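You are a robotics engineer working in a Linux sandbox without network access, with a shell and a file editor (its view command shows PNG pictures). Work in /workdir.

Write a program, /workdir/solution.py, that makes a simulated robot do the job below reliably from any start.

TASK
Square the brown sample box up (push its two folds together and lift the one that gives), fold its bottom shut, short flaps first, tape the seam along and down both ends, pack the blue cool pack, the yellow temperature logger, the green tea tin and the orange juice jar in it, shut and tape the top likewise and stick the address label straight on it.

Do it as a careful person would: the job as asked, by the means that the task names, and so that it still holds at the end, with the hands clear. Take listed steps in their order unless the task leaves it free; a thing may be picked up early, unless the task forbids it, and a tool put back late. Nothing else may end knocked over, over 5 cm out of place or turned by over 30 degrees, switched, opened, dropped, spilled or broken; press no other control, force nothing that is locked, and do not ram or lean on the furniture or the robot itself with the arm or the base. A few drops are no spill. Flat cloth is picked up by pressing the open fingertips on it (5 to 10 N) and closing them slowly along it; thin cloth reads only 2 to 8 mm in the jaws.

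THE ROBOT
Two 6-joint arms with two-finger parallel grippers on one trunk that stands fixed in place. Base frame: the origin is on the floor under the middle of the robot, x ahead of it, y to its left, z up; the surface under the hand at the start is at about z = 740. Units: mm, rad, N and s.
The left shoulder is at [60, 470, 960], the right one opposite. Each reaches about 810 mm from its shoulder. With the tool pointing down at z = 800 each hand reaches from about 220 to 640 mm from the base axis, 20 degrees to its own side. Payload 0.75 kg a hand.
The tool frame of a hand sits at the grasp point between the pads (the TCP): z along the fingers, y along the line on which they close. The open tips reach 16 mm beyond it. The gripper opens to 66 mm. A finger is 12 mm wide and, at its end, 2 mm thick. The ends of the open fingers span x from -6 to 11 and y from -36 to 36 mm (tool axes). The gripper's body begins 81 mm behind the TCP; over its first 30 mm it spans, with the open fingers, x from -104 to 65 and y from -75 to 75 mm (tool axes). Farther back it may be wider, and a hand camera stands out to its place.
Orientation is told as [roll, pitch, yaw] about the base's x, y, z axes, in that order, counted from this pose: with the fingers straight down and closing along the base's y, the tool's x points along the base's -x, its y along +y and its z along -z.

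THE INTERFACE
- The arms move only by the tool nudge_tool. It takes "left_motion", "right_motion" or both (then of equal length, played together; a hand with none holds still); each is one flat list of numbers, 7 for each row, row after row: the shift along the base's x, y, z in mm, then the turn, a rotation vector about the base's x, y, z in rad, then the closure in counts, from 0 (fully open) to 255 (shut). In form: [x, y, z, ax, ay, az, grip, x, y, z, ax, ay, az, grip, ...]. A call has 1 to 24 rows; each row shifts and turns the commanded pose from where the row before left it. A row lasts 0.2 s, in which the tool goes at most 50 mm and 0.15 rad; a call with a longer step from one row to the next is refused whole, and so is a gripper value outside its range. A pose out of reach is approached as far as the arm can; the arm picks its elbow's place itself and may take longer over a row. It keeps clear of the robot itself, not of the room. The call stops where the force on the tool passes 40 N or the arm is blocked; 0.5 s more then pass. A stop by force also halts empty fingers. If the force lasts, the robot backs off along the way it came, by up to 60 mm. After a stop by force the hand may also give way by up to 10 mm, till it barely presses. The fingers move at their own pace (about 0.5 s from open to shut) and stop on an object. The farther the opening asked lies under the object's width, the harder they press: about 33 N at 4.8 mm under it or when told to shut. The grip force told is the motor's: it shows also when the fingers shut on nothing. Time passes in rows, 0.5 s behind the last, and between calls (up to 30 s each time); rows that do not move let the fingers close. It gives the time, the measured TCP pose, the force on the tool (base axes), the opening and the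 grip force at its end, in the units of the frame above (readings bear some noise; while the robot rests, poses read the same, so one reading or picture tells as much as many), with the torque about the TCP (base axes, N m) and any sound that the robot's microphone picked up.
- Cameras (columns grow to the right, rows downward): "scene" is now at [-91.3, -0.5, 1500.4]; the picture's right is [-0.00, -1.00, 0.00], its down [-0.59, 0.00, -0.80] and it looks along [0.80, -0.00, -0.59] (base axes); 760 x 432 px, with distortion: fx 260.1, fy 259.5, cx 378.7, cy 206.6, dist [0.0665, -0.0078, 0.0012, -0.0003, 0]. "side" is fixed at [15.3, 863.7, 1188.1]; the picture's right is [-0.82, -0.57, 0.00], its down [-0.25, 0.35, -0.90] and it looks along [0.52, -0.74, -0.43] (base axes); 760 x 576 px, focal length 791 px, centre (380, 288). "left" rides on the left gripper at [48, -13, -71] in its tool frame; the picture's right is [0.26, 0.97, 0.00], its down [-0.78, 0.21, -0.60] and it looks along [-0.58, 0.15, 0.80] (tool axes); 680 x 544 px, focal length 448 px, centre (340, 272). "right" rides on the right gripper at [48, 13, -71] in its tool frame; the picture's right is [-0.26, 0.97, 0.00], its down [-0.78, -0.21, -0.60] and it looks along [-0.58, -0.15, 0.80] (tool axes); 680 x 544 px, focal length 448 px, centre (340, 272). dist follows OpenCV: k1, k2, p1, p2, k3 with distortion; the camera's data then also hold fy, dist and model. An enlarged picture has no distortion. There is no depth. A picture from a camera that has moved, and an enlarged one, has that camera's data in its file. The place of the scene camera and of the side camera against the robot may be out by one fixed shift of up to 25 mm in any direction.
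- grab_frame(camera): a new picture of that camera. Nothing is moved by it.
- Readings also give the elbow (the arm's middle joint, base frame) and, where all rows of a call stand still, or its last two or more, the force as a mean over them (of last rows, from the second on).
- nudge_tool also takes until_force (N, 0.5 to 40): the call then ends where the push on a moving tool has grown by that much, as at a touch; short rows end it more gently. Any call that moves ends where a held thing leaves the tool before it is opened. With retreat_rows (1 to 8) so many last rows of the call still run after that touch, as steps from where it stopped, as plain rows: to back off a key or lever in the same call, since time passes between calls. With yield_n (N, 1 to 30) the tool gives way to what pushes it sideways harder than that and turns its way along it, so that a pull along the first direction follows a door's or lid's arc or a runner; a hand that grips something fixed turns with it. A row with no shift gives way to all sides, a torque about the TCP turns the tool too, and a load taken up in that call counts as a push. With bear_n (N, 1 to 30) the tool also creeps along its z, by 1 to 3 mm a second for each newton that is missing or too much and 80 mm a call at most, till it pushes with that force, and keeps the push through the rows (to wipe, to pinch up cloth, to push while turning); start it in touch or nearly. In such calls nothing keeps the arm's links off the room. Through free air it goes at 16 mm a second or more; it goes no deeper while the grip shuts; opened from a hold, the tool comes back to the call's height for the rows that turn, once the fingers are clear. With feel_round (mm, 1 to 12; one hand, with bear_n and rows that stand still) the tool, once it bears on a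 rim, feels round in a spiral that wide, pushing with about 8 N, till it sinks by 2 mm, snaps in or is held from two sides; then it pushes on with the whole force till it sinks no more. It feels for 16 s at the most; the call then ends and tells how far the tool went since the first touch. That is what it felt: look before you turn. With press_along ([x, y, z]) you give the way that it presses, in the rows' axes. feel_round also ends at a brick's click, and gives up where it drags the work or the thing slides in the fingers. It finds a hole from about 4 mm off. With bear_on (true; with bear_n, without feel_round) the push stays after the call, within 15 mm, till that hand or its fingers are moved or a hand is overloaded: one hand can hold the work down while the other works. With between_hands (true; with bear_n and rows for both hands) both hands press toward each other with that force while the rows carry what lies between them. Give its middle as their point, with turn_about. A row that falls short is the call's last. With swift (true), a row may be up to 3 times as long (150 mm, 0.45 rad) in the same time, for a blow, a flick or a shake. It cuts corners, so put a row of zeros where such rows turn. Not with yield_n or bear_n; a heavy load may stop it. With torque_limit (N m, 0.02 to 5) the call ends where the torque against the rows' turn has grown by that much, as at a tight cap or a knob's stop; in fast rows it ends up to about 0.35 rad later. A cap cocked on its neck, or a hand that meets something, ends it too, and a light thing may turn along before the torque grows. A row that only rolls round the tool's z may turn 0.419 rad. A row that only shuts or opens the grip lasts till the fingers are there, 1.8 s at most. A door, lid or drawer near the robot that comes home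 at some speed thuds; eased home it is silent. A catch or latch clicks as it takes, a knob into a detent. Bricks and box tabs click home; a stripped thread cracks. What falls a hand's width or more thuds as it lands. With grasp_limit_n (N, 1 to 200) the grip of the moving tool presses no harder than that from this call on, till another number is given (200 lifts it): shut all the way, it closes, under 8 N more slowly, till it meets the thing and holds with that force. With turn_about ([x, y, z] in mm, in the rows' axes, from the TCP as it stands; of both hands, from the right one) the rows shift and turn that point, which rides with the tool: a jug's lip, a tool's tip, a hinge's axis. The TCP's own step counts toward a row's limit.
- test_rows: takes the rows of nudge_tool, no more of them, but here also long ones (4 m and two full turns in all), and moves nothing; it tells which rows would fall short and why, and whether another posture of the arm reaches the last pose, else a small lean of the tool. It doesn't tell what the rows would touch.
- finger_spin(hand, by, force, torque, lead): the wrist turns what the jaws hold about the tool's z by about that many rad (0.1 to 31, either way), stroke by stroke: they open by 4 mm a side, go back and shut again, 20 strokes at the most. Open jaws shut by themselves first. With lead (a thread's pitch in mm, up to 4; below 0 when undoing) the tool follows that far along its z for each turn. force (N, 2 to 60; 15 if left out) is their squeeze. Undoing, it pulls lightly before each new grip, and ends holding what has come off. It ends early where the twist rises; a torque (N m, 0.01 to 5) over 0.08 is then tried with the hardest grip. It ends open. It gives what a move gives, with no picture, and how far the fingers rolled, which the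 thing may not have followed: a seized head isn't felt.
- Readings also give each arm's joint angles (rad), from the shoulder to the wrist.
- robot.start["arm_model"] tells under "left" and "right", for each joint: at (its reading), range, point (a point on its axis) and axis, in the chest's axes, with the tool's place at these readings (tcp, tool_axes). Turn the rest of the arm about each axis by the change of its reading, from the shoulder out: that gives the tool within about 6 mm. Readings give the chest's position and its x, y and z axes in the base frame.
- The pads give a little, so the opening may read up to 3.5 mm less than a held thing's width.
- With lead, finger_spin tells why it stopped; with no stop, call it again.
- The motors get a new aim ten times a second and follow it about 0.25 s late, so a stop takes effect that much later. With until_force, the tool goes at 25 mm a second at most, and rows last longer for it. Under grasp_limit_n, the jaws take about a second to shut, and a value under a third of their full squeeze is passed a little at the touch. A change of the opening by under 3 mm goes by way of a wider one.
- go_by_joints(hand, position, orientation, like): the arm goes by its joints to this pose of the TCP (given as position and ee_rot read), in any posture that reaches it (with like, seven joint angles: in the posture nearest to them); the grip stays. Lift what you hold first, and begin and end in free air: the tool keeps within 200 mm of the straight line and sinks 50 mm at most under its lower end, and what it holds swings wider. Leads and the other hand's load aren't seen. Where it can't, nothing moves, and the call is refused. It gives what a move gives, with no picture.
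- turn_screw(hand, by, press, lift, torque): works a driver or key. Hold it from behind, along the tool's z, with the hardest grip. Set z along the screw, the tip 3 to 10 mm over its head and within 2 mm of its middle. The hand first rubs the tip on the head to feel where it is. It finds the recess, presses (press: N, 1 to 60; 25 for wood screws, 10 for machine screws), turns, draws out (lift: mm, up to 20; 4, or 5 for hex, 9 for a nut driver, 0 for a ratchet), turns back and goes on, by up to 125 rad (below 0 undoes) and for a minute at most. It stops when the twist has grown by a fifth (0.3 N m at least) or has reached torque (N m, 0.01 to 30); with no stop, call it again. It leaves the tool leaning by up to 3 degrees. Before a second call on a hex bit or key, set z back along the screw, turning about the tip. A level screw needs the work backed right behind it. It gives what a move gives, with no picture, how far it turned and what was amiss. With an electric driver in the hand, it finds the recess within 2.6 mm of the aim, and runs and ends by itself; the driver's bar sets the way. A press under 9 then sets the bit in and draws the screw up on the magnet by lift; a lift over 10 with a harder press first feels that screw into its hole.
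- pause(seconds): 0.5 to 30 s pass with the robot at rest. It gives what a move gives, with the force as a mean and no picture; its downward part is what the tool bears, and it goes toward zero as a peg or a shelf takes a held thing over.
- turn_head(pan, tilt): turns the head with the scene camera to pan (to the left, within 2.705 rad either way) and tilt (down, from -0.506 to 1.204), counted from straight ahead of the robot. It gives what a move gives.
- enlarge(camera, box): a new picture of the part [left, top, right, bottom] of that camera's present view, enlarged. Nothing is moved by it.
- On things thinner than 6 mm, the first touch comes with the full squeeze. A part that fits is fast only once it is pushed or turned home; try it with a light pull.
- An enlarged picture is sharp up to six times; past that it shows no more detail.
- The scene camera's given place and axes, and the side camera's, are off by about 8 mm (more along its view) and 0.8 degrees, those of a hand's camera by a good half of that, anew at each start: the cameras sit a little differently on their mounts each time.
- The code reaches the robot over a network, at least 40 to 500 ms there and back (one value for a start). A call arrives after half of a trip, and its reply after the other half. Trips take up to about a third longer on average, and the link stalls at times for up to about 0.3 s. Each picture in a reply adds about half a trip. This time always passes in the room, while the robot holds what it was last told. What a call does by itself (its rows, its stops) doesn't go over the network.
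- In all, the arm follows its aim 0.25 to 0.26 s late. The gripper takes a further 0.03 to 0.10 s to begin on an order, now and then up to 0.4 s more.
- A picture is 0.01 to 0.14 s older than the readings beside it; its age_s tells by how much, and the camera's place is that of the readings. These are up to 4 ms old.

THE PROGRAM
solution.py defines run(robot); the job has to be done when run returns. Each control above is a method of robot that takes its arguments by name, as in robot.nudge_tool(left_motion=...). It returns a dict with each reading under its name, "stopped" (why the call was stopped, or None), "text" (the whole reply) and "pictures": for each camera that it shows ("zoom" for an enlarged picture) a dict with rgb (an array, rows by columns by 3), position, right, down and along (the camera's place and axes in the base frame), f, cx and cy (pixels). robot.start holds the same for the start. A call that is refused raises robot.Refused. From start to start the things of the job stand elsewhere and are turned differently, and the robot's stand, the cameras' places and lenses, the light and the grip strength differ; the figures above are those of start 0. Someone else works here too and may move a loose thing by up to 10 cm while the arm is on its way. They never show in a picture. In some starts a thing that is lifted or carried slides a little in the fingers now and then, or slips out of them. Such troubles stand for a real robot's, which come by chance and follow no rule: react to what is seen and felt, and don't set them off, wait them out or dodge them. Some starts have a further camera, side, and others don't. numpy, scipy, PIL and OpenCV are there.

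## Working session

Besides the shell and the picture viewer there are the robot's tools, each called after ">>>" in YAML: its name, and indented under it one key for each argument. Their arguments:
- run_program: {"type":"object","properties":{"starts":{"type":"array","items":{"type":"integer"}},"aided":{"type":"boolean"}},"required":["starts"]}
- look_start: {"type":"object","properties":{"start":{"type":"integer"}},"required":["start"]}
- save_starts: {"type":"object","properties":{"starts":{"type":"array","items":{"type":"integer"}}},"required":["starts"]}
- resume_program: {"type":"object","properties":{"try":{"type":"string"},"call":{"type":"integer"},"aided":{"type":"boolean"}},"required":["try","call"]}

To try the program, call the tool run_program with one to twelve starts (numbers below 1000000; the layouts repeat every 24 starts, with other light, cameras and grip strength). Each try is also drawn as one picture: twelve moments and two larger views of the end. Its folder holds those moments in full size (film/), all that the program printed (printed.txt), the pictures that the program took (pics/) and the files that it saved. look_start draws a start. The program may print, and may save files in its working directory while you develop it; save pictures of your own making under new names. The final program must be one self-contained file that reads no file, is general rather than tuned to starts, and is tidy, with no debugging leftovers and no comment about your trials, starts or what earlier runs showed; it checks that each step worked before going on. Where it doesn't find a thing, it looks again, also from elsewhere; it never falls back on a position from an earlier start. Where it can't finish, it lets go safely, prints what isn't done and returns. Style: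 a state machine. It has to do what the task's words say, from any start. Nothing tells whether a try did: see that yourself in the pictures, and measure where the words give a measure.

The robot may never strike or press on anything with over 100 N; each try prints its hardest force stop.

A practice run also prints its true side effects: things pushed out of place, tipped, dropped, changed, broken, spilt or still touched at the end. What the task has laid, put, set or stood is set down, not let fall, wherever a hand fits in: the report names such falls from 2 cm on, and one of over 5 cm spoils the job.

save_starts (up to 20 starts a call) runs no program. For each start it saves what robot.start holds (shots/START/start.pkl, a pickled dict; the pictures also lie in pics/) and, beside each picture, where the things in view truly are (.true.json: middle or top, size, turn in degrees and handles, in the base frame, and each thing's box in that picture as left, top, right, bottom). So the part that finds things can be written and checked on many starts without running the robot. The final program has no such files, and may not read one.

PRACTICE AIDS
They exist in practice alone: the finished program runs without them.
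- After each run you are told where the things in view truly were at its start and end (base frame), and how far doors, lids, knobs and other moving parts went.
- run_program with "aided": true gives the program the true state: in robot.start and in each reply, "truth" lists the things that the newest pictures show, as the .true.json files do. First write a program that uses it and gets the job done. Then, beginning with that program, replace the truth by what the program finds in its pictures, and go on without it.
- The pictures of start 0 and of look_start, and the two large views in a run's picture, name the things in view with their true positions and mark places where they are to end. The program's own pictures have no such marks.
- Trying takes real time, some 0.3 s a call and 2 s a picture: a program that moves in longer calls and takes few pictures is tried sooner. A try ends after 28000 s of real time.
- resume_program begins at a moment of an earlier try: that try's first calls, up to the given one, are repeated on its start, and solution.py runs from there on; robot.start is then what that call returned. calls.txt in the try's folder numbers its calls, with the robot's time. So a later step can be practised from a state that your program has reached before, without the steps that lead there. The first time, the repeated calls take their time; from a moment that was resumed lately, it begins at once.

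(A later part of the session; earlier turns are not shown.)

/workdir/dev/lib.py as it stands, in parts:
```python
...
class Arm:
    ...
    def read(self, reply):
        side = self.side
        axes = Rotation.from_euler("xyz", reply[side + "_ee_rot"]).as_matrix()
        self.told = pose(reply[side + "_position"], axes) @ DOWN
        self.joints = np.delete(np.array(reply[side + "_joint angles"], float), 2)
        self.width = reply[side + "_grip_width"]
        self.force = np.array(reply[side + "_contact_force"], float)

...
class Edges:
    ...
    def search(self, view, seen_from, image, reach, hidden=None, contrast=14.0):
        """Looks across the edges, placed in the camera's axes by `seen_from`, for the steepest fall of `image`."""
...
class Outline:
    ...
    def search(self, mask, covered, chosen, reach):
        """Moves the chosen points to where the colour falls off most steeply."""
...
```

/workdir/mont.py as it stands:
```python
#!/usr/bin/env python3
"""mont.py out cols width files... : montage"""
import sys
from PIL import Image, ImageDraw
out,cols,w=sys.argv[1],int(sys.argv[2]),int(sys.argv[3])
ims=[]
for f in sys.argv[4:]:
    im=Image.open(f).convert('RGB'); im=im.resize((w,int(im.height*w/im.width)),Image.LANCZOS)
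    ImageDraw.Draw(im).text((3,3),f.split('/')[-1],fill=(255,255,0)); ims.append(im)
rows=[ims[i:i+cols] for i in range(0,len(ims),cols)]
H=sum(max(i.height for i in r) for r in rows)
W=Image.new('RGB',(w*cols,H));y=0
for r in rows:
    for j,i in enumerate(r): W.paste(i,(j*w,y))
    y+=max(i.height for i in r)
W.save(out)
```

View /workdir/runs/088_start699989/film.png

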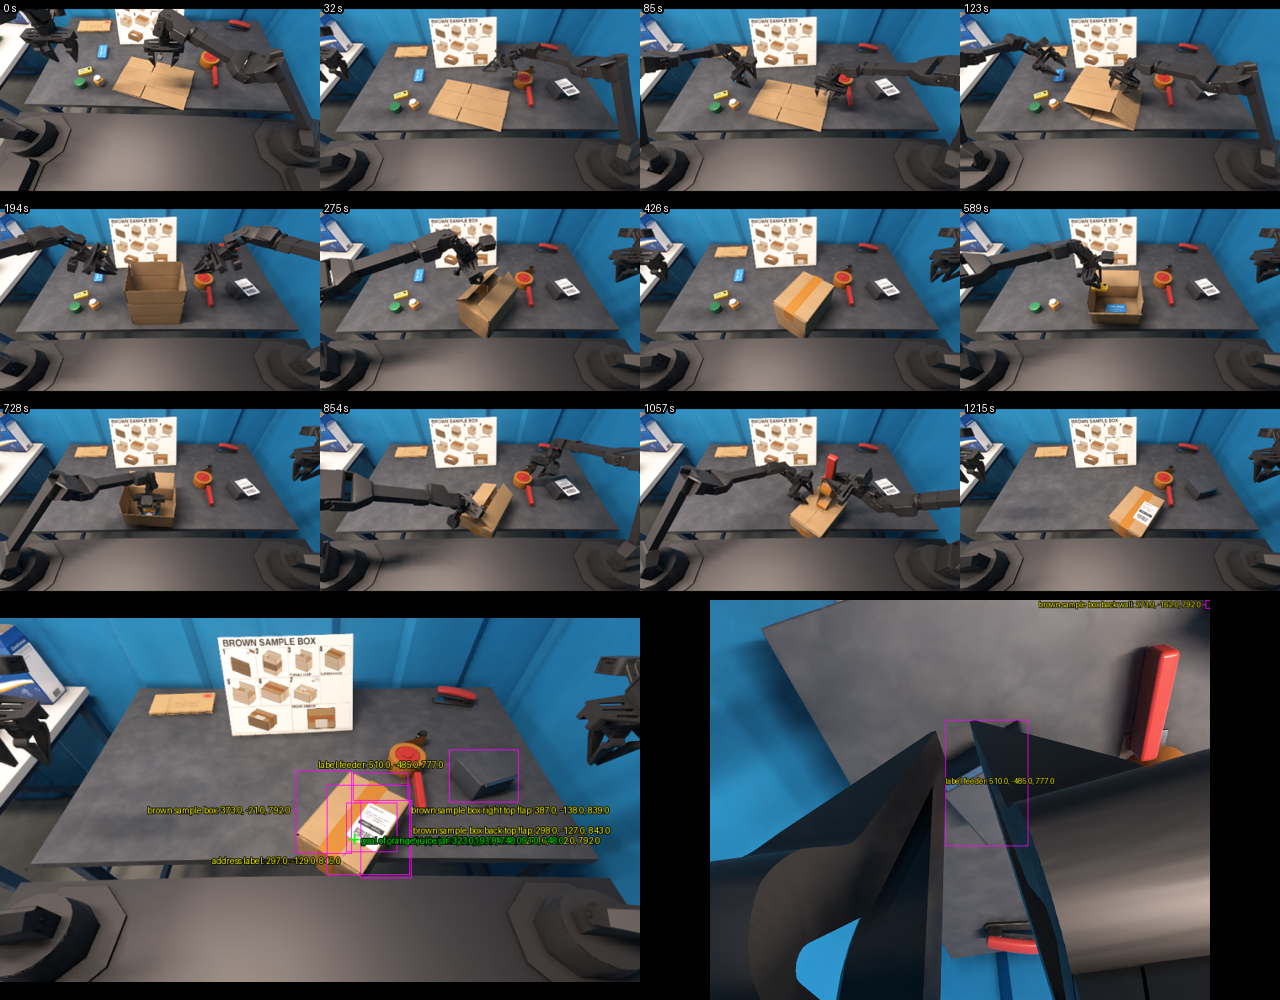

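```bash
cd /workdir && sed -n 452,459p runs/088_start699989/calls.txt | cut -c1-260; sed -n 174,200p runs/088_start699989/notes.txt | cut -c1-200; grep -n "BASE_PLATE" src/*.py | head -3
```

```text
452 897.7 s nudge_tool
453 902.3 s nudge_tool
454 903.7 s go_by_joints
455 907.4 s nudge_tool
456 911.2 s nudge_tool
457 913.2 s nudge_tool
458 915.0 s nudge_tool
459 919.7 s nudge_tool
== tape top call 441 t 873 cpu 35
    442 roll [-160  -40  148]  -> [-162.3    5.6  -39.9] w 21.7 q4 -1.27
  M 442 trail [ 1.6 -0.7  1.9]
    444 roll [-135.7  -40.   148. ]  -> [-145.5    4.4  -42.7] w 21.7 q4 -1.28
  ! 445 ['heard: rip']
    445 press r 7N off [ 4.6 -0.6 -1. ] F [10.8 -3.5 -9.6]
    446 roll [-132.7    0.   158. ] (7, 0) -> [-128.3    6.5   -3.3] w 21.6 q4 -1.24
    447 roll [-135.7   28.   105. ]  -> [-136.3    5.    25.4] w 21.6 q4 -0.83
  ! 448 ['heard: snap']
    448 roll [-103.   28.   88.]  -> [-101.7    0.6   31.1] w 21.7 q4 -0.69
    449 roll [-103.   12.   85.] (0, -5) -> [-100.3    6.2    3.4] w 21.7 q4 -0.73
    450 roll [-70  12  85] (1, -5) -> [-65.    7.7   0.5] w 21.7 q4 -0.72
    451 roll [-15  12  80] (1, -5) -> [-9.4  9.4 -4.6] w 21.7 q4 -0.73
    458 press l 12N off [-10.1   2.5 -35.9] F [ 2.  -0.7  2.1]
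    459 roll [95 12 66] (0, -5) -> [67.8  0.9 -0.3] w 24.5 q4 -0.87
  ! 460 ['stopped in row 5 (left hand): the arm was blocked; the commanded pose is now the measured one']
  T 460 tape stopped in row 5 (left hand): the arm was blocked; the commanded pose is now the measured one
== return_gun top call 474 t 960 cpu 36
  476 see box q 0.16 LOST [360.8 -21.7] 49.5 [90. 70. 70. 90. 90.] br[  0.  -25.9  -0.5] ba[-174.5  -26.9   -0.5] ri[ -87.2 -148.4   -0.5] btf=46 bw=90 rtf=87 rw=90
  478 see box q 0.87  [ 322.7 -104. ] 49.9 [90.  47.9 45.8 90.  90. ] br[87.3 -2.  -0.5] ba[-87.2  -1.9  -0.5] ri[  -0.6 -123.9   -0.5] btf=46 bw=90 rtf=87 rw=90
  479 see tape gun q 0.85  [ 518.5 -302.2] -1.8 [0.] no truth
== check_tape top call 480 t 966 cpu 37
  M 481 strip [0 0 1 1 4 5 4 0 1 0 1 0]
  M 481 strip [0 0 6]
  T 481 check_tape the seam is not taped
== hold_shut top call 485 t 973 cpu 38
  489 see box q 0.69  [ 324.6 -102.9] 50.0 [90.  49.6 44.  90.  90. ] br[85.2 -1.5  0.5] ba[-89.3  -1.   -0.5] le[ -1.8 120.1  -0.5] bbf=90 btf=46 bw=90 fbf=90 ftf=46 lbf=90 ltf=87 lw=90 rtf=87
src/20_arm.py:19:BASE_PLATE = Block(shift(0, 0, 740), (190, 2000, 100))
src/20_arm.py:20:SURROUNDINGS = [CLUTTER, BASE_PLATE, Block(shift(-130, 0, 1200), (90, 90, 600))]
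src/60_job.py:153:                 BASE_PLATE.distance(place(poses[2], -150 * Z)) - 65, 130 * (bend - WRIST_BEND)]
```

```bash
cd /workdir && awk '/^class Rig/,0' src/20_arm.py
```

```text
class Rig:
    """The robot: moves the arms along true poses and takes pictures with true camera poses."""

    def __init__(self, robot):
        self.robot = robot
        self.left, self.right = Arm("left", robot.start), Arm("right", robot.start)
        self.arms = (self.left, self.right)
        self.head = robot.start["pictures"]["scene"]
        self.head_error = np.eye(4)
        self.obstacles = []
        self.gains = {}

    def call(self, name, **arguments):
        try:
            reply = getattr(self.robot, name)(**arguments)
        except self.robot.Refused as refusal:
            raise Trouble("the robot refused: %s" % refusal) from None
        if "left_position" in reply:
            for arm in self.arms:
                arm.read(reply)
        return reply

    def play(self, tracks, free, **options):
        """Plays a list of joint angles for each arm, one to a row."""
        count = max(map(len, tracks.values()))
        size = -(-count // -(-count // 24))
        for first in range(0, count, size):
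            rows = {arm.side + "_motion": [number for i in range(first, min(first + size, count))
                                           for number in arm.row_to(track[min(i, len(track) - 1)])]
                    for arm, track in tracks.items()}
            reply = self.call("nudge_tool", **rows, **options)
            if reply["stopped"] or "out of reach" in reply["text"]:
                for arm in self.arms if reply["stopped"] else tracks:
                    arm.restart()
                reason = reply["stopped"] or "a pose was out of reach"
                raise Slip(reason) if "left the tool" in reason else Trouble(reason)
            if free:
                for arm in tracks:
                    arm.learn_bias(0.6)
        for arm in tracks:
            arm.aim_joints = arm.joints_for(arm.goal, arm.joints)

    def move(self, paths, speed=120.0, rate=35.0, free=False, rest=1, **options):
        """Moves in straight lines through poses; `paths` maps each arm to a pose or a list of poses.

        With `free` nothing is touched on the way, so that what an arm is off can be corrected.
        """
        paths = {arm: [arm.goal] + (path if isinstance(path, list) else [path]) for arm, path in paths.items()}
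        legs = max(map(len, paths.values())) - 1
        paths = {arm: path + path[-1:] * (legs + 1 - len(path)) for arm, path in paths.items()}
        steps = {arm: [step(a, b) for a, b in zip(path, path[1:])] for arm, path in paths.items()}
        seconds = [max(max(np.linalg.norm(s[i][:3]) / speed, np.degrees(np.linalg.norm(s[i][3:])) / rate, 1e-3)
                       for s in steps.values()) for i in range(legs)]
        seconds = [np.ceil(s / 0.2) * 0.2 if s > 0.15 else s for s in seconds]
        ends = np.r_[0, np.cumsum(seconds)]
        marks = np.interp(np.linspace(0, ends[-1], int(np.ceil(ends[-1] / 0.2 - 1e-6)) + 1)[1:], ends, range(legs + 1))
        tracks = {}
        for arm, path in paths.items():
            poses = [stepped(path[i], steps[arm][i] * (mark - i))
                     for mark, i in zip(marks, np.minimum(marks.astype(int), legs - 1))]
            tracks[arm] = arm.reach(poses + poses[-1:] * rest, arm.aim_joints)
        self.play(tracks, free, **options)

    def route(self, arm, goal, others):
        """Postures, one to a row, that lead to the posture `goal` clear of the scene and of the balls `others`."""
        def clearance(q):
            balls = arm.balls(q)
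            return min(gap(balls, others), *((block.distance(balls[:, :3]) - balls[:, 3]).min()
                                             for block in SURROUNDINGS + self.obstacles))

        def fine(corners):
            corners = corners[:1] + [q for a, b in zip(corners, corners[1:]) for q in (*wrist_turn(a, b), b)]
            return np.vstack([np.linspace(a, b, 2 + int(np.abs((b - a) * SWEEP).max() / 20)) for a, b in zip(corners, corners[1:])])

        def worst(postures):
            gone = np.r_[0, np.cumsum(np.abs(np.diff(postures, axis=0) * SWEEP).max(1))]
            wanted = np.minimum(20, np.minimum(ends[0] + 0.1 * gone, ends[1] + 0.1 * (gone[-1] - gone)) - 4)
            return min(clearance(q) - least for q, least in zip(postures, wanted))

        def paced(postures):
            poses = [arm.ideal_pose(q) for q in postures]
            rows = np.cumsum([0] + [max(np.linalg.norm(s[:3]) / 42, np.linalg.norm(s[3:]) / 0.135, np.abs(d).max() / 0.2, 1e-3)
                                    for s, d in zip(map(step, poses, poses[1:]), np.diff(postures, axis=0))])
            marks = np.linspace(0, rows[-1], int(np.ceil(rows[-1])) + 1)[1:]
            return np.column_stack([np.interp(marks, rows, joint) for joint in postures.T])

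        start, dice = arm.aim_joints, np.random.default_rng(0)
        ends = clearance(start), clearance(goal)
        detours = [[]]
        for size in np.linspace(0.15, 1, 30):
            away = np.r_[dice.uniform((-0.7, -0.9, -0.5), (0.2, -0.2, 0.5)), dice.uniform(-0.4, 0.4, 3) * (1, 0, 1)] * size
            detours += [[(start + goal) / 2 + away], [start + away, goal + away]]
        for vias in detours:
            corners = [start, *(np.clip(q, JOINT_LOW, JOINT_HIGH) for q in vias), goal]
            if worst(fine(corners)) >= 0:
                return [q for a, b in zip(corners, corners[1:]) for q in (*paced(fine([a, b])), b, b)][:-1]
        raise Trouble("the %s arm finds no free way" % arm.side)

    def swing(self, goals):
        """Goes by the joints through free air. A goal is a pose, or a path: the arm gets ready to follow it."""
        tracks = {}
        for arm, goal in goals.items():
            path, q = (goal, arm.ease(goal)[1]) if isinstance(goal, list) else ([goal], arm.joints_for(goal))
            q = arm.reach(finely(path), q)[0]
            other = self.left if arm is self.right else self.right
            track = self.route(arm, q, other.balls(tracks[other][-1] if tracks else other.aim_joints))
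            flips = q[4] * arm.aim_joints[4] < 0
            if tracks and (flips or gap(np.vstack([*map(arm.balls, track)]), np.vstack([*map(other.balls, tracks[other])])) < 30):
                self.play(tracks, True)
                tracks = {}
            tracks[arm] = self.straighten_through(arm, track) if flips else track
        self.play(tracks, True)

    def straighten_through(self, arm, track):
        """Follows a track past the place where the wrist is straight, which rows cannot pass; gives the rest."""
        before, after = max(map(wrist_turn, [arm.aim_joints] + track, track), key=len)
        bent = [np.r_[q[:4], np.copysign(max(abs(q[4]), WRIST_BEND), q[4]), q[5]] for q in track]
        self.play({arm: [q for q in bent if q[4] * before[4] > 0] + [before]}, False)
        arm.aim_joints, arm.lead, arm.bias = after, np.zeros(6), np.zeros(6)
        arm.command = arm.command_for(arm.aim_joints, arm.lead)
        reply = self.call("go_by_joints", hand=arm.side, position=arm.command[:3, 3].tolist(),
                          orientation=Rotation.from_matrix((arm.command @ DOWN)[:3, :3]).as_euler("xyz").tolist(),
                          like=np.insert(arm.aim_joints, 2, 0.0).tolist())
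        if reply["stopped"] or np.abs(arm.joints - arm.aim_joints).max() > 0.8:
            arm.restart()
            raise Trouble("the %s wrist did not turn over" % arm.side)
        return [q for q in bent if q[4] * after[4] > 0] + track[-1:]

    def settle(self, *arms, within=1.5):
        """Corrects arms that stand in free air till they are at their goals."""
        for _ in range(4):
            misses = {arm: step(arm.now, arm.goal) for arm in arms}
            off = [arm for arm, miss in misses.items()
                   if np.linalg.norm(miss[:3]) > within or np.linalg.norm(miss[3:]) > within / 150]
            if not off:
                return
            self.play({arm: [arm.aim_joints] * 2 for arm in off}, True)

    def jaws(self, openings, rows=4, **options):
        for arm, opening in openings.items():
            arm.opening = opening
        self.play({arm: [arm.aim_joints] * rows for arm in openings}, False, **options)

    def press(self, forces):
        """Makes arms push with these forces (N) where they stand, till told otherwise."""
        for arm, force in forces.items():
            arm.push = np.asarray(force, float)
        rows = 2 + int(max(np.linalg.norm(arm.push - arm.pushing) for arm in forces) / 4)
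        self.play({arm: [arm.aim_joints] * rows for arm in forces}, False)

    def develop(self, camera, picture):
        if camera not in self.gains:
            self.gains[camera] = white_balance(picture["rgb"])
        return View(picture, self.gains[camera])

    def hand_view(self, arm):
        view = self.develop(arm.side, self.call("grab_frame", camera=arm.side)["pictures"][arm.side])
        view.joints, view.told = arm.joints, view.pose @ inverse(arm.told_mount)
        view.pose = arm.corrected(view.told, view.joints) @ arm.mount
        view.hidden = finger_mask(arm, view, 10) > 0
        return view

    def face_table(self):
        self.call("turn_head", pan=0.0, tilt=0.9)
        self.head = self.call("grab_frame", camera="scene")["pictures"]["scene"]

    def head_view(self, points):
        """An enlarged picture from the head that shows all these points."""
        whole = View(self.head)
        pixels = whole.project(points)
        size = vec(*whole.rgb.shape[1::-1])
        half = size / 2 * min(1.0, (np.ptp(pixels, axis=0) / size).max() * 1.06)
        middle = np.clip((pixels.min(0) + pixels.max(0)) / 2, half, size - half)
        box = [int(round(v)) for v in (*(middle - half), *(middle + half))]
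        view = self.develop("scene", self.call("enlarge", camera="scene", box=box)["pictures"]["zoom"])
        view.told = view.pose
        view.pose = self.head_error @ view.told
        view.hidden = robot_mask(self.arms, view) > 0
        return view
```

```bash
cd /workdir && cat > dev/a110.py <<'E'
# sounds during each strip and its outcome
import sys,glob,re
from collections import Counter
C=Counter()
for run in sys.argv[1:]:
  for d in sorted(glob.glob('runs/%s_start*'%run)):
    try: L=open(d+'/notes.txt').read().split('\n')
    except: continue
    i=0
    while i<len(L):
        if L[i].startswith('== tape'):
            stage=L[i].split()[2]; j=i+1; ev=[]; k=0
            while not L[j].startswith('=='):
                if ' roll [' in L[j]: k+=1
                if L[j].startswith('  !') and 'heard' in L[j]:
                    nxt=next((x for x in L[j+1:j+3] if ' roll [' in x or 'press' in x),'')
                    m=re.search(r'roll \[([^\]]*)\]',nxt); v=[float(x) for x in m.group(1).split()] if m else None
                    where=('far' if v[0]<-125 and v[2]>120 else 'edge%d'%v[2] if v[0]<-90 else 'seam' if v[0]<120 else 'cut' if 57<v[2]<59 or v[2]==75 else 'near') if v else 'press' if k>8 else 'press0'
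                    ev.append(re.search(r'heard: ([^\'\]]*)',L[j]).group(1)+'@'+where)
                if L[j].startswith('  T'): ev.append('T:'+L[j].split('tape',1)[1][:25])
                j+=1
            e=j
            while e<len(L) and not L[e].startswith('== check_tape'): e+=1
            f=e+1
            while f<len(L) and not L[f].startswith('=='): f+=1
            res=next((x.split('check_tape')[1] for x in L[e:f] if x.startswith('  T')),'ok')
            key=(' '.join(x for x in ev if not x.startswith('rip@')),res); C[key]+=1
            if res!='ok' or 'snap@cut' not in key[0] or key[0].count('snap')>1: print(d[5:],stage,L[i].split()[4],' '.join(ev),'=>',res)
            i=j
        else: i+=1
for k,v in C.most_common(): print(v,k)
E
python3 dev/a110.py 07? 08? | cut -c1-230
```

```text
073_start128 top 425 rip@press0 rip@far rip@far rip@edge85 rip@seam rip, rip@seam rip, rip@near rip, rip@near rip@press rip, snap, rip@near snap@cut => ok
073_start131 top 500 rip, snap, rip@press0 snap, rip@far rip@far rip@edge85 rip@seam rip, rip@seam rip, rip@near rip, rip@near rip@press rip, snap, rip@near snap@cut => ok
073_start132 top 425 rip@press0 rip@far rip@far rip@edge85 rip@seam rip, rip@seam rip, rip@near rip, rip@near rip@press rip, snap, rip@near snap@cut => ok
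073_start134 top 455 rip@press0 rip@far rip@far rip@edge85 rip@seam rip, rip@seam rip, rip@near rip, rip@near rip@press rip, snap, rip@near snap@cut => ok
073_start135 bottom 197 rip@press0 rip@far rip@far rip@edge85 rip@seam T: the right arm does not r snap@press0 =>  the seam is not taped
073_start135 bottom 289 rip@far rip@far rip@far rip@edge85 rip@seam rip@press0 T: a pose was out of reach snap@press0 =>  the seam is not taped
073_start136 top 461 rip@press0 rip@far rip@far rip@edge85 rip@seam rip, rip@seam rip, rip@near rip, rip@near rip@press rip, snap, rip@near rip, snap@cut => ok
073_start137 bottom 165 rip@far rip@far rip@far rip@edge85 rip@seam rip, rip@seam rip, rip@near rip, rip@near rip@near rip@near rip@near snap@cut =>  the tape has gaps
073_start137 bottom 247 rip@press0 rip@far rip@edge85 rip@seam rip, rip@seam rip, rip@near rip, rip@near rip@near rip@near rip@press snap@cut =>  the tape has gaps
073_start137 bottom 329 rip@press0 rip@far rip@edge105 rip@edge85 rip@seam rip, rip@seam rip, rip@near rip, rip@near rip@near rip@near snap@cut =>  the tape has gaps
073_start137 bottom 407 rip@press0 rip@far rip@far rip@edge85 rip@seam rip, rip@seam rip, rip@near rip, rip@near rip@near rip@near rip@press rip@cut rip@cut snap@press =>  the tape has gaps
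073_start137 top 789 rip@press0 rip@far rip@far rip@edge85 rip@seam rip, rip@seam rip, rip@near rip, rip@near rip@press rip@near snap, rip, snap@cut => ok
073_start138 top 459 rip@press0 rip@far rip@far rip@edge85 rip@seam rip, rip@seam rip, rip@near rip, rip@near rip@press rip, snap, rip@near rip, snap@cut => ok
073_start139 top 465 rip@press0 rip@far rip@far rip@edge85 rip@seam rip, rip@seam rip, rip@near rip, rip@near rip@press rip@near snap, rip, snap@cut => ok
073_start142 top 460 rip@far snap, rip@press0 snap, rip@far rip@edge85 rip@seam rip, rip@seam rip, rip@near rip, rip@near rip@press rip, snap, rip@near snap@cut => ok
073_start143 top 436 rip@far rip@far rip@far rip@edge85 rip@seam rip, rip@seam rip, rip@near rip, rip@near rip@near rip@press rip, snap, rip@near rip, snap@cut => ok
074_start140 top 498 rip@press0 rip@far rip@far rip@edge85 rip@seam rip, rip@seam rip, rip, rip@seam rip@near rip@near rip@near snap, rip, snap@cut => ok
080_start135 top 452 rip@press0 rip@far rip@far rip@edge85 rip@seam rip, rip@seam rip, rip, rip@seam rip@near rip@press rip, snap, rip@near rip, snap@cut => ok
080_start137 top 515 rip@far rip@far rip@far rip@edge85 rip@seam rip, rip@seam rip, rip, rip@seam rip@near rip@near rip@press rip@near snap, rip, snap@cut => ok
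080_start144 bottom 154 rip@press0 rip@far rip@edge85 rip@seam snap@seam rip@press snap@cut =>  the seam is not taped
080_start144 bottom 229 rip@far rip@far rip@edge85 rip@seam snap@seam rip@press snap@cut =>  the seam is not taped
080_start144 top 599 rip@far snap, rip@press0 snap, rip@far rip@edge85 rip@seam rip, rip@seam rip, rip@seam rip@near rip@press rip@near snap@cut => ok
080_start145 top 450 rip@press0 rip@far rip@edge85 rip@seam rip, rip@seam rip, rip, rip@seam rip@near rip@press rip, snap, rip@near snap@cut => ok
080_start146 top 492 rip@far rip@far rip@edge85 rip@seam rip, rip@seam rip, rip, rip@seam rip@near rip@press rip, snap, rip@near snap@cut => ok
080_start147 top 425 rip, snap, rip@press0 snap, rip@far rip@edge85 rip@seam rip, rip@seam rip, rip, rip@seam rip@near rip@press rip, snap, rip@near snap@cut => ok
080_start148 top 456 rip@press0 rip@far rip@far rip@edge85 rip@seam rip, rip@seam rip, rip, rip@seam rip@near rip@near rip, snap, rip@near snap@cut => ok
080_start149 top 474 rip@press0 rip@far rip@edge85 rip@seam rip, rip@seam rip, rip, rip@seam rip@near rip@press rip, snap, rip@near snap@cut => ok
080_start150 top 481 rip@press0 snap, rip, snap, rip@far rip@far rip@edge85 rip@seam rip, rip@seam rip, rip, rip@seam rip@near rip@press rip, snap, rip@near snap@cut => ok
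080_start151 bottom 167 rip@press0 rip@far rip@far rip@edge85 rip@seam rip, rip@seam rip, rip, rip@seam rip@near rip@near rip@near snap@cut =>  the tape has gaps
080_start151 top 569 rip@press0 rip@far rip@edge85 rip@seam rip, rip@seam rip, rip, rip@seam rip@near rip@press rip, snap, rip@near snap@cut => ok
080_start154 top 419 rip, snap, rip@press0 snap, rip@far rip@far rip@edge85 rip@seam rip, rip@seam rip, rip, rip@seam rip@near rip@press rip, snap, rip@near snap@cut => ok
081_start152 top 449 rip@press0 rip@far rip@far rip@edge85 rip@seam rip, rip@seam rip, rip, rip@seam rip@near rip@press rip, snap, rip@near snap@cut => ok
081_start155 top 461 rip@far snap, rip@press0 snap, rip@far rip@far rip@edge85 rip@seam rip, rip@seam rip, rip, rip@seam rip@near rip@press rip, snap, rip@near snap@cut => ok
081_start156 top 437 rip@press0 snap, rip, snap, rip@far rip@far rip@edge105 rip@edge85 rip@seam rip, rip@seam rip, rip, rip@seam rip@near rip@press rip, snap, rip@near snap@cut => ok
081_start157 top 420 rip@press0 rip@far rip@far rip@edge85 rip@seam rip, rip@seam rip, rip, rip@seam rip@near rip@near rip@press rip, snap, rip@near snap@cut => ok
081_start158 top 438 rip, snap, rip@press0 snap, rip@far rip@far rip@edge85 rip@seam rip, rip@seam rip, rip, rip@seam rip@near rip@press rip@near snap, rip, snap@cut => ok
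081_start159 bottom 185 rip@far rip@far rip@far rip@edge85 rip@seam rip, rip@seam rip, rip, rip@seam rip@press rip@near snap@cut =>  the tape has gaps
081_start159 top 536 rip@press0 rip@far rip@far rip@edge85 rip@seam rip, rip@seam rip, rip, rip@seam rip@near rip@near rip@press rip, snap, rip@near snap@cut => ok
081_start160 top 429 rip@press0 rip@far rip@far rip@edge85 rip@seam rip, rip@seam rip, rip, rip@seam rip@near rip@press rip, snap, rip@near rip, snap@cut => ok
081_start161 top 460 rip@press0 rip@far rip@far rip@edge85 rip@seam rip, rip@seam rip, rip, rip@seam rip@near rip@near rip@press rip, snap, rip@near rip, snap@cut => ok
081_start162 top 440 rip, snap, rip@press0 snap, rip@far rip@far rip@edge85 rip@seam rip, rip@seam rip, rip, rip@seam rip@near rip@press rip@near snap@cut => ok
081_start163 top 436 rip@press0 snap, rip@far rip@far rip@edge85 rip@seam rip, rip@seam rip, rip, rip@seam rip@near rip@press rip@near snap, rip, snap@cut => ok
081_start164 bottom 162 rip@press0 rip@far rip@edge85 rip@seam rip, rip@seam rip, rip@seam rip@near rip@near rip@cut rip, snap@cut =>  the tape has gaps
081_start164 top 525 rip@far snap, rip@press0 snap, rip@far rip@far rip@edge85 rip@seam rip, rip@seam rip, rip@seam rip@near rip@press rip@near snap@cut => ok
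081_start165 top 430 rip@press0 rip@far rip@far rip@edge85 rip@seam rip, rip@seam rip, rip, rip@seam rip@near rip@press rip, snap, rip@near rip, snap@cut => ok
082_start1200 top 445 rip@far rip@far rip@edge85 rip@seam rip, rip@seam rip, rip, rip@seam rip@near rip@press rip, snap, rip@near snap@cut => ok
082_start1201 top 456 rip@far rip@far rip@far rip@edge85 rip@seam rip, rip@seam rip, rip, rip@seam rip@near rip@press rip, snap, rip@near snap@cut => ok
082_start1202 top 443 rip@press0 rip@far rip@far rip@edge85 rip@seam rip, rip@seam rip, rip, rip@seam rip@near rip@press rip, snap, rip@near rip, snap@cut => ok
082_start1204 top 454 rip@far rip@far rip@edge85 rip@seam rip, rip@seam rip, rip, rip@seam rip@near rip@press rip, snap, rip@near snap@cut => ok
082_start1205 top 418 rip@press0 rip@far rip@edge85 rip@seam rip, rip@seam rip, rip, rip@seam rip@near rip@press rip, snap, rip@near snap@cut => ok
082_start1207 top 427 rip@press0 rip@far rip@far rip@edge85 rip@seam rip, rip@seam rip, rip, rip@seam rip@near rip@press rip, snap, rip@near rip, snap@cut => ok
082_start1209 top 484 rip@press0 rip@far rip@edge85 rip@seam rip, rip@seam rip, rip, rip@seam rip@near rip@press rip, snap, rip@near snap@cut => ok
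082_start1210 top 427 rip@press0 rip@far rip@far rip@edge85 rip@seam rip, rip@seam rip, rip, rip@seam rip@near rip@press rip, snap, rip@near snap@cut => ok
082_start1215 top 432 rip@press0 rip@far rip@far rip@edge85 rip@seam rip, rip@seam rip, rip, rip@seam rip@near rip@press rip, snap, rip@near snap@cut => ok
082_start1217 top 480 rip@press0 rip@far rip@edge85 rip@seam rip, rip@seam rip, rip, rip@seam rip@near rip@near rip@press snap, rip@near snap@cut => ok
082_start1222 top 520 rip@press0 rip@far rip@far rip@edge85 rip@seam rip, rip@seam rip, rip, rip@seam rip@near rip@press rip, snap, rip@near rip, snap@cut => ok
082_start1223 top 436 rip@press0 rip@far rip@far rip@edge85 rip@seam rip, rip@seam rip, rip, rip@seam rip@near rip@press rip, snap, rip@near snap@cut => ok
086_start2403 top 424 rip@press0 rip@far rip@edge85 rip@seam rip, rip@seam rip, rip, rip@seam rip@near rip@press rip, snap, rip@near snap@cut => ok
086_start2406 top 449 rip@far rip@far rip@far rip@edge85 rip@seam rip, rip@seam rip, rip, rip@seam rip@near rip@near rip, snap, rip@near rip, snap@cut => ok
086_start2408 top 426 rip@far snap, rip@press0 snap, rip@far rip@far rip@edge85 rip@seam rip, rip@seam rip, rip, rip@seam rip@near snap@cut =>  the tape has gaps
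086_start2408 top 506 rip, snap, rip@press0 snap, rip@far rip@far rip@edge85 rip@seam rip, rip@seam rip, rip, rip@seam rip@near snap@cut =>  the tape has gaps
086_start2408 top 584 rip, snap, rip@press0 snap, rip@far rip@far rip@edge85 rip@seam rip, rip@seam rip, rip, rip@seam rip@near rip@near snap@cut => ok
086_start2411 top 565 rip@press0 rip@far rip@far rip@edge85 rip@seam rip, rip@seam rip, rip, rip@seam rip@near rip@press rip, snap, rip@near snap@cut => ok
086_start2412 top 430 rip@far rip@far rip@far rip@edge85 rip@seam rip, rip@seam rip, rip, rip@seam rip@near rip@press rip, snap, rip@near snap@cut => ok
086_start2413 top 418 rip@press0 rip@far rip@far rip@edge85 rip@seam rip, rip@seam rip, rip, rip@seam rip@near rip@press rip, snap, rip@near snap@cut => ok
086_start2414 top 435 rip@far rip@far rip@far rip@edge85 rip@seam rip, rip@seam rip, rip, rip@seam rip@near rip@press rip@near snap, rip, snap@cut => ok
086_start2416 top 430 rip@far rip@far rip@far rip@edge85 rip@seam rip, rip@seam rip, rip, rip@seam rip@near rip@press rip, snap, rip@near snap@cut => ok
086_start2418 top 481 rip@press0 rip@far rip@far rip@edge85 rip@seam rip, rip@seam rip, rip, rip@seam rip@near rip@near rip, snap, rip@near snap@cut => ok
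086_start2419 top 447 rip@press0 rip@far rip@edge85 rip@seam rip, rip@seam rip, rip, rip@seam rip@near rip@press rip@near rip, snap, rip, snap@cut => ok
086_start2420 top 452 rip@press0 rip@far rip@far rip@edge85 rip@seam rip, rip@seam rip, rip, rip@seam rip@near rip@press rip, snap, rip@near rip, snap@cut => ok
086_start2421 top 424 rip, snap, rip@press0 snap, rip@far rip@far rip@edge85 rip@seam rip, rip@seam rip, rip, rip@seam rip@near rip@press rip, snap, rip@near snap@cut => ok
088_start699985 top 429 rip@press0 rip@far rip@far rip@edge85 rip@seam rip, rip@seam rip, rip, rip@seam rip@near rip@press rip@near snap, rip, snap@cut => ok
088_start699987 bottom 162 rip@far rip@far rip@far rip@edge85 rip@seam rip, rip@seam rip, rip, rip@seam rip@near rip@press rip@cut =>  the tape has gaps
088_start699987 top 505 rip@press0 snap, rip@far rip@far rip@edge85 rip@seam rip, rip@seam rip, rip, rip@seam rip@near rip@press rip, snap, rip@near rip, snap@cut => ok
088_start699989 top 441 rip@press0 snap@edge88 T: stopped in row 5 (left h =>  the seam is not taped
088_start699991 top 430 rip@press0 rip@far rip@far rip@edge85 rip@seam rip, rip@seam rip, rip, rip@seam rip@near rip@press rip, snap, rip@near rip, snap@cut => ok
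088_start699993 top 439 rip@press0 rip@far rip@far rip@edge85 rip@seam rip, rip@seam rip, rip, rip@seam rip@near rip@near rip@near snap, rip, snap@cut => ok
088_start699995 bottom 166 rip@press0 rip@far rip@far rip@edge85 rip@seam rip, rip@seam rip, rip, rip@seam rip@near rip@near rip@press rip@near snap@cut =>  the tape has gaps
088_start699995 top 547 rip, snap, rip@press0 snap, rip@far rip@far rip@edge85 rip@seam rip, rip@seam rip, rip, rip@seam rip@near rip@near rip, snap, rip@near snap@cut => ok
088_start699996 top 431 rip@press0 rip@far rip@far rip@edge85 rip@seam rip, rip@seam rip, rip, rip@seam rip@near rip@near rip@press rip, snap, rip@near snap@cut => ok
088_start699998 top 438 rip@press0 rip@far rip@edge85 rip@seam rip, rip@seam rip, rip, rip@seam rip@near rip@press rip, snap, rip@near snap@cut => ok
088_start700002 top 458 T: the tape gun is caught a =>  the seam is not taped
088_start700004 top 450 rip@press0 rip@far rip@far rip@edge85 rip@seam rip, rip@seam rip, rip, rip@seam rip@near rip@press rip, snap, rip@near snap@cut => ok
088_start700006 top 451 rip@press0 rip@far rip@far rip@edge85 rip@seam rip, rip@seam rip, rip, rip@seam rip@near rip@press rip, snap, rip@near rip, snap@cut => ok
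50 ('rip, rip@seam rip, rip, rip@seam snap@cut', 'ok')
25 ('rip, rip@seam rip, rip, rip@seam rip, snap, rip@near snap@cut', 'ok')
11 ('rip, rip@seam rip, rip, rip@seam rip, snap, rip@near rip, snap@cut', 'ok')
9 ('rip, rip@seam rip, rip, rip@seam rip, rip@near snap@cut', 'ok')
8 ('rip, rip@seam rip, rip@near rip, rip@near snap@cut', 'ok')
5 ('rip, rip@seam rip, rip, rip@seam snap, rip, snap@cut', 'ok')
4 ('rip, snap, rip@press0 snap, rip@far rip, rip@seam rip, rip, rip@seam rip, snap, rip@near snap@cut', 'ok')
4 ('rip, rip@seam rip, rip, rip@seam rip, snap@cut', 'ok')
3 ('rip, rip@seam rip, rip@near rip, rip@near rip, snap, rip@near snap@cut', 'ok')
3 ('rip, rip@seam rip, rip@near rip, rip@near rip, snap, rip@near rip, snap@cut', 'ok')
3 ('rip, rip@seam rip, rip@near rip, rip@near snap@cut', ' the tape has gaps')
3 ('rip, rip@seam rip, rip, rip@seam snap@cut', ' the tape has gaps')
2 ('rip, rip@seam rip, rip@near rip, rip@near snap, rip, snap@cut', 'ok')
2 ('rip, rip@seam rip, rip@near rip, rip@near rip, rip@near snap@cut', 'ok')
2 ('snap@seam snap@cut', ' the seam is not taped')
2 ('snap, rip@press0 snap, rip@far rip, rip@seam rip, rip@seam snap@cut', 'ok')
2 ('snap, rip, snap, rip@far rip, rip@seam rip, rip, rip@seam rip, snap, rip@near snap@cut', 'ok')
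2 ('rip, snap, rip@press0 snap, rip@far rip, rip@seam rip, rip, rip@seam snap@cut', 'ok')
1 ('rip, snap, rip@press0 snap, rip@far rip, rip@seam rip, rip@near rip, rip@near rip, snap, rip@near snap@cut', 'ok')
1 ('T: the right arm does not r snap@press0', ' the seam is not taped')
1 ('T: a pose was out of reach snap@press0', ' the seam is not taped')
1 ('rip, rip@seam rip, rip@near rip, rip@near snap@press', ' the tape has gaps')
1 ('rip, rip@near rip, rip@near snap@cut', 'ok')
1 ('snap, rip@press0 snap, rip@far rip, rip@seam rip, rip@near rip, rip@near rip, snap, rip@near snap@cut', 'ok')
1 ('snap, rip@press0 snap, rip@far rip, rip@seam rip, rip, rip@seam rip, snap, rip@near snap@cut', 'ok')
1 ('rip, snap, rip@press0 snap, rip@far rip, rip@seam rip, rip, rip@seam snap, rip, snap@cut', 'ok')
1 ('snap, rip@far rip, rip@seam rip, rip, rip@seam snap, rip, snap@cut', 'ok')
1 ('rip, rip@seam rip, rip@seam rip, snap@cut', ' the tape has gaps')
1 ('rip, rip@seam rip, rip, rip@seam snap, rip@near snap@cut', 'ok')
1 ('rip, rip, rip@seam snap@cut', 'ok')
1 ('snap, rip@press0 snap, rip@far rip, rip@seam rip, rip, rip@seam snap@cut', ' the tape has gaps')
1 ('rip, snap, rip@press0 snap, rip@far rip, rip@seam rip, rip, rip@seam snap@cut', ' the tape has gaps')
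1 ('rip, rip@seam rip, rip, rip@seam rip, snap, rip, snap@cut', 'ok')
1 ('rip, rip@seam rip, rip, rip@seam', ' the tape has gaps')
1 ('rip, rip@far rip, rip@seam rip, rip, rip@seam snap@cut', 'ok')
1 ('snap, rip@far rip, rip@seam rip, rip, rip@seam rip, snap, rip@near rip, snap@cut', 'ok')
1 ('snap@edge88 T: stopped in row 5 (left h', ' the seam is not taped')
1 ('T: the tape gun is caught a', ' the seam is not taped')
```

```bash
cd /workdir && n=$(grep -n "== tape top" runs/088_start700002/notes.txt | head -1 | cut -d: -f1); sed -n "$((n-3)),$((n+45))p" runs/088_start700002/notes.txt | cut -c1-170
```

```text
  M 451 shows the gun 0.33 true off [0.2 1.4 0. ] [-0.1 -0.4  0. ] tilt 0
== check_gun top call 455 t 947 cpu 31
  457 held tape gun q 1.00 [ 2.8  0.3  4.2  0.   3.6 -0. ] w 22.0 true off [-0.6  1.8  0.8] [-0.5  2.5 -0.6] tilt 101
== tape top call 458 t 955 cpu 32
    459 roll [-160  -40  148]  -> [-177.5   -1.3  -20.3] w 22.3 q4 -1.24
  M 459 trail [12.  -9.6 23.7]
    460 roll [-160  -40  140]  -> [-174.2    1.7  -35.2] w 21.9 q4 -1.22
  M 460 trail [ 8.8 -7.8  8.4]
    465 roll [-135.7  -40.   140. ]  -> [-155.5    1.9  -29.5] w 23.9 q4 -1.23
    466 press r 7N off [15.1 -6.1 16.5] F [ 21.3 -14.7  14.3]
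    467 roll [-132.7    0.   150. ] (7, 0) -> [-136.     5.3    1.2] w 27.2 q4 -1.22
  T 468 tape the tape gun is caught and pries my fingers open
== return_gun top call 484 t 1016 cpu 32
  486 see box q 0.98  [341.8 -34.8] 52.1 [90.  53.8 42.8 90.  90. ] br[87.8 -0.6 -0.5] 
  487 see tape gun q 0.86  [ 468.9 -344.8] 1.0 [0.] true off [2.9 0.2 0. ] [ 3.4 -0.9  0. ] tilt 0
== fetch_gun top call 488 t 1020 cpu 32
  489 see tape gun q 0.87  [ 469.  -344.8] 1.0 [0.] true off [2.8 0.2 0. ] [ 3.3 -0.9  0. ] tilt 0
  M 489 room tape gun box 89 others 15 ease 0.12
  493 see tape gun q 0.89  [ 468.8 -344.8] 0.8 [0.] true off [2.9 0.3 0. ] [ 3.5 -1.1  0. ] tilt 0
  M 495 shows the gun 0.07 true off [2.9 0.3 0. ] [ 3.5 -1.1  0. ] tilt 0
  497 see tape gun q 0.88  [ 468.8 -344.8] 0.8 [0.] true off [2.9 0.4 0. ] [ 3.5 -1.1  0. ] tilt 0
  M 497 room tape gun box 88 others 15 ease 0.15
  500 see tape gun q 0.89  [ 468.8 -344.8] 0.8 [0.] true off [2.9 0.3 0. ] [ 3.5 -1.1  0. ] tilt 0
  M 502 shows the gun 0.06 true off [2.9 0.3 0. ] [ 3.5 -1.1  0. ] tilt 0
  505 see tape gun q 0.88  [ 468.8 -344.8] 0.8 [0.] true off [2.9 0.4 0. ] [ 3.5 -1.1  0. ] tilt 0
  M 505 room tape gun box 88 others 15 ease 0.15
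  508 see tape gun q 0.89  [ 468.8 -344.8] 0.8 [0.] true off [2.9 0.3 0. ] [ 3.5 -1.1  0. ] tilt 0
== return_gun top call 524 t 1079 cpu 35
  527 see box q 0.98  [341.8 -35. ] 52.1 [90.  53.8 42.9 90.  90. ] br[87.9 -0.5 -0.5] 
  528 see tape gun q 0.85  [ 435.9 -336.2] -1.4 [0.] true off [3.1 0.4 0. ] [ 3.4 -0.6  0. ] tilt 0
== check_tape top call 529 t 1088 cpu 36
  M 530 strip [0 0 0 1 1 2 0 0 0 0 1 0]
  M 530 strip [0 0 8]
  T 530 check_tape the seam is not taped
== hold_shut top call 534 t 1096 cpu 36
  538 see box q 0.93  [342.5 -34.4] 51.8 [90.  54.1 42.4 90.  90. ] br[87.   0.2 -0.5] ba[-86.2  -2.   -0.5] le[ -0.2 121.3  -0.5] bbf=90 btf=43 bw=91 fbf=90 ftf=52 lbf=9
    542 press l 14N off [ 1.7 -1.5 -1.8] F [-4.1 10.1 25.9]
    543 press l 13N off [ 1.7 -1.6 -1.8] F [-3.8  8.6 25.9]
  M 544 trail [ 1.7 -1.6 -1.8]
== take_gun top call 545 t 1116 cpu 36
  546 see tape gun q 0.85  [ 436.  -336.2] -1.4 [0.] no truth
  M 546 room tape gun box 112 others 22 ease 0.06
  550 see tape gun q 0.57  [ 439.  -336.7] -1.7 [0.] true off [-0.1  1.2  0. ] [ 0.3 -0.4  0. ] tilt 0
  M 552 shows the gun 0.38 true off [-0.1  1.2  0. ] [ 0.3 -0.4  0. ] tilt 0
== check_gun top call 556 t 1140 cpu 37
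  558 held tape gun q 1.00 [ 1.2  0.2  3.1  0.   1.  -0. ] w 21.6 true off [-0.7  2.2  0.2] [-0.8  2.1 -1. ] tilt 99
== tape top call 559 t 1148 cpu 38
    560 roll [-160  -40  148]  -> [-162.3    4.7  -38.3] w 21.6 q4 -1.30
  M 560 trail [ 2.4 -0.5  2.1]
```

```bash
cd /workdir && ./lg 088_700002 455 470 | cut -d'|' -f2 | cut -c1-120; ./lg 088_700002 559 563 | cut -d'|' -f2 | cut -c1-120; grep -n "see box" runs/088_start700002/notes.txt | awk '$2>395 && $2<490' | cut -c1-130; grep -n "^== \|^  M 44" runs/088_start700002/notes.txt | awk '($5>395 && $5<460) || $2=="M"'; ls runs/088_start700002/film
```

```text
 r tip [ 451.7 -289.8  917.7] off [1.7 0.3 2.5] r[ 0.  -0.4 -0. ] F[ 5.8 -1.4 -9.2] w22 q4 -1.15
 r tip [ 592.  -233.1  995.2] off [-0.3  1.1  7.9] r[-0.4 -1.3  0.2] F[ 1.2  0.5 -1.7] w22 q4 -1.16
 r tip [ 591.7 -232.9  993.9] off [-0.6  1.4  6.6] r[-0.4 -1.1  0.2] F[ 0.6 -1.2 -1. ] w22 q4 -1.16
 r tip [ 623.  -253.2  892.9] off [12.  -9.6 23.7] r[ 1.  -2.6 -1.8] F[ 0.2 -2.8  9.8] w22 q4 -1.24
 r tip [ 611.2 -245.2  900.7] off [ 8.8 -7.8  8.4] r[-0.3 -1.4 -1.7] F[12.6 -2.8 -1.8] w22 q4 -1.22
 r tip [ 609.1 -245.2  901.7] off [ 6.6 -7.8  9.5] r[ 0.2 -1.6 -1.5] F[15.7 -4.5 10.6] w22 q4 -1.23
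 r tip [ 608.8 -245.3  901.8] off [ 6.4 -7.9  9.5] r[ 0.5 -1.5 -1.4] F[14.  -6.6 15.3] w22 q4 -1.24
 r tip [ 608.6 -245.   901.7] off [ 6.2 -7.6  9.4] r[ 1.1 -0.6 -1.4] F[13.4 -8.1 16.7] w22 q4 -1.24
 r tip [ 608.3 -244.4  901.6] off [ 5.9 -7.   9.3] r[ 1.2 -0.5 -1.3] F[14.5 -9.  20.3] w22 q4 -1.24
 r tip [ 595.3 -235.3  906.5] off [ 12.6 -12.1  14.2] r[-0.1 -1.6 -1.9] F[ 23.3 -11.5  12.6] w24 q4 -1.23
 r tip [ 594.5 -234.6  907.3] off [ 11.7 -11.4  15. ] r[ 1.3 -0.4 -1.5] F[ 21.3 -14.7  14.3] w24 q4 -1.24
 r tip [ 593.6 -229.1  906.4] off [ 3.  -0.2  3.3] r[ 0.3 -1.1  0.6] F[ 13.8 -11.6   8.9] w27 q4 -1.22
 r tip [ 582.9 -219.4  918.2] off [ -7.7   9.5 -15.3] r[-2.3 -1.1  2.7] F[21.5 -7.9 -1.3] w29 q4 -1.17
 r tip [ 582.4 -221.5 1000.2] off [-19.4  17.3 -38.6] r[-4.6  1.   4.5] F[ 7.5 -3.8 -8.4] w29 q4 -0.99
 r tip [ 578.1 -213.1 1003.9] off [-23.7  25.7 -34.9] r[-2.3  3.4  5.3] F[ 4.5  0.7 -7.1] w26 q4 -0.99
 r tip [ 572.6 -238.1  988.9] off [1.  0.6 4.4] r[-0.2 -0.9  0. ] F[-0.1 -0.3 -0.8] w22 q4 -1.18
 r tip [ 587.3 -251.4  868.3] off [ 2.4 -0.5  2.1] r[-0.2  0.  -0.1] F[-4.9 -1.1  0.8] w22 q4 -1.30
 r tip [ 585.4 -250.1  867.6] off [0.5 0.9 1.5] r[ 0.1 -0.3 -0.2] F[ 2.8  0.  -2. ] w22 q4 -1.31
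 r tip [ 569.9 -239.9  863.6] off [ 4.  -4.  -2.6] r[-0.3 -0.  -0.5] F[  7.5  -0.3 -10.7] w22 q4 -1.33
 r tip [ 569.6 -239.7  864.1] off [ 3.8 -3.8 -2. ] r[ 0.1  0.1 -0.7] F[ 10.9  -5.2 -10.3] w22 q4 -1.34
151:  397 see box q 0.92  [369.1  41.2] -4.9 [ 90.9 -33.1 -29.8   1.7   0.3] br[88.3  1.7 -0.5] ba[-85.2  -0.8  -0.5] le[  2.2 122
153:  402 see box q 0.99  [368.5  40.2] -5.6 [ 90.9 -35.6 -29.6  88.   88. ] br[88.9  1.8 -0.5] ba[-84.7  -0.8  -0.5] le[  2.2 122
154:  408 see box q 0.99  [368.8  40.3] -5.5 [ 90.8 -32.8 -29.7  88.   88. ] br[88.7  1.5 -0.5] ba[-85.   -0.8  -0.5] le[  2.2 122
157:  419 see box q 0.93  [353. -37.] 54.7 [ 90.7 -26.1 -35.4  88.   88. ] br[84.  -0.8 -0.5] ba[-90.5  -2.6  -0.5] le[ -2.6 120.4
160:  422 see box q 0.97  [351.3 -39.7] 54.1 [ 90.8 -30.3 -33.5  88.   88. ] br[87.2  0.3 -0.5] ba[-87.2  -3.3  -0.5] le[ -0.6 120
167:  436 see box q 0.96  [352.5 -38.7] 54.3 [90.  49.1 45.6 88.  88. ] br[86.3 -0.4 -0.5] ba[-86.6  -2.1  -0.5] le[ -0.3 120.8  -
188:  486 see box q 0.98  [341.8 -34.8] 52.1 [90.  53.8 42.8 90.  90. ] br[87.8 -0.6 -0.5] 
152:== fold_long_flaps top call 401 t 834 cpu 28
166:== hold_shut top call 428 t 892 cpu 30
170:  M 443 trail [ 0.1 -1.1 -1.6]
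171:== take_gun top call 444 t 923 cpu 30
173:  M 445 room tape gun box 101 others 16 ease 0.06
176:== check_gun top call 455 t 947 cpu 31
178:== tape top call 458 t 955 cpu 32
00_0s.png
01_45s.png
02_83s.png
03_145s.png
04_210s.png
05_334s.png
06_464s.png
07_676s.png
08_792s.png
09_980s.png
10_1146s.png
11_1351s.png
```

```bash
cd /workdir && ls runs/088_start700002/pics | grep zoom.png | awk -F_ '$1>470 && $1<530' | tr '\n' ' '; cat fv | head -20
```

```text
471_zoom.png 472_zoom.png 474_zoom.png 489_zoom.png 496_zoom.png 498_zoom.png 511_zoom.png #!/usr/bin/env python3
# fv run_start:call ... : overlays of saved fits -> v/m.png
import sys; sys.path.insert(0,'/workdir/dev')
from lib import *
ims=[]
for a in sys.argv[1:]:
    run,ns=a.split(':')
    for n in ns.split(','):
        f=[f for f in loadfits(run) if f['n']==int(n)][-1]; t,vs=openfit(f)
        for v in vs: im=overlay(v,t,*f['r'][1:]); cv2.putText(im,f'{run}:{n}',(4,16),0,.55,(255,255,0),1); ims.append(im)
grid(ims,3,480)
```

```bash
cd /workdir && d=runs/088_start700002; ls $d/pics | grep png | awk -F_ '$1>425 && $1<475' | tr '\n' ' '; python3 mont.py /tmp/m1.png 2 700 $(ls $d/pics/*zoom.png | awk -F'[/_]' '$5>435 && $5<473' | tail -3) $d/film/09_980s.png
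```

```text
429_zoom.png 443_left.png 445_zoom.png 448_zoom.png 454_zoom.png 460_zoom.png 471_zoom.png 472_zoom.png 474_zoom.png 
```

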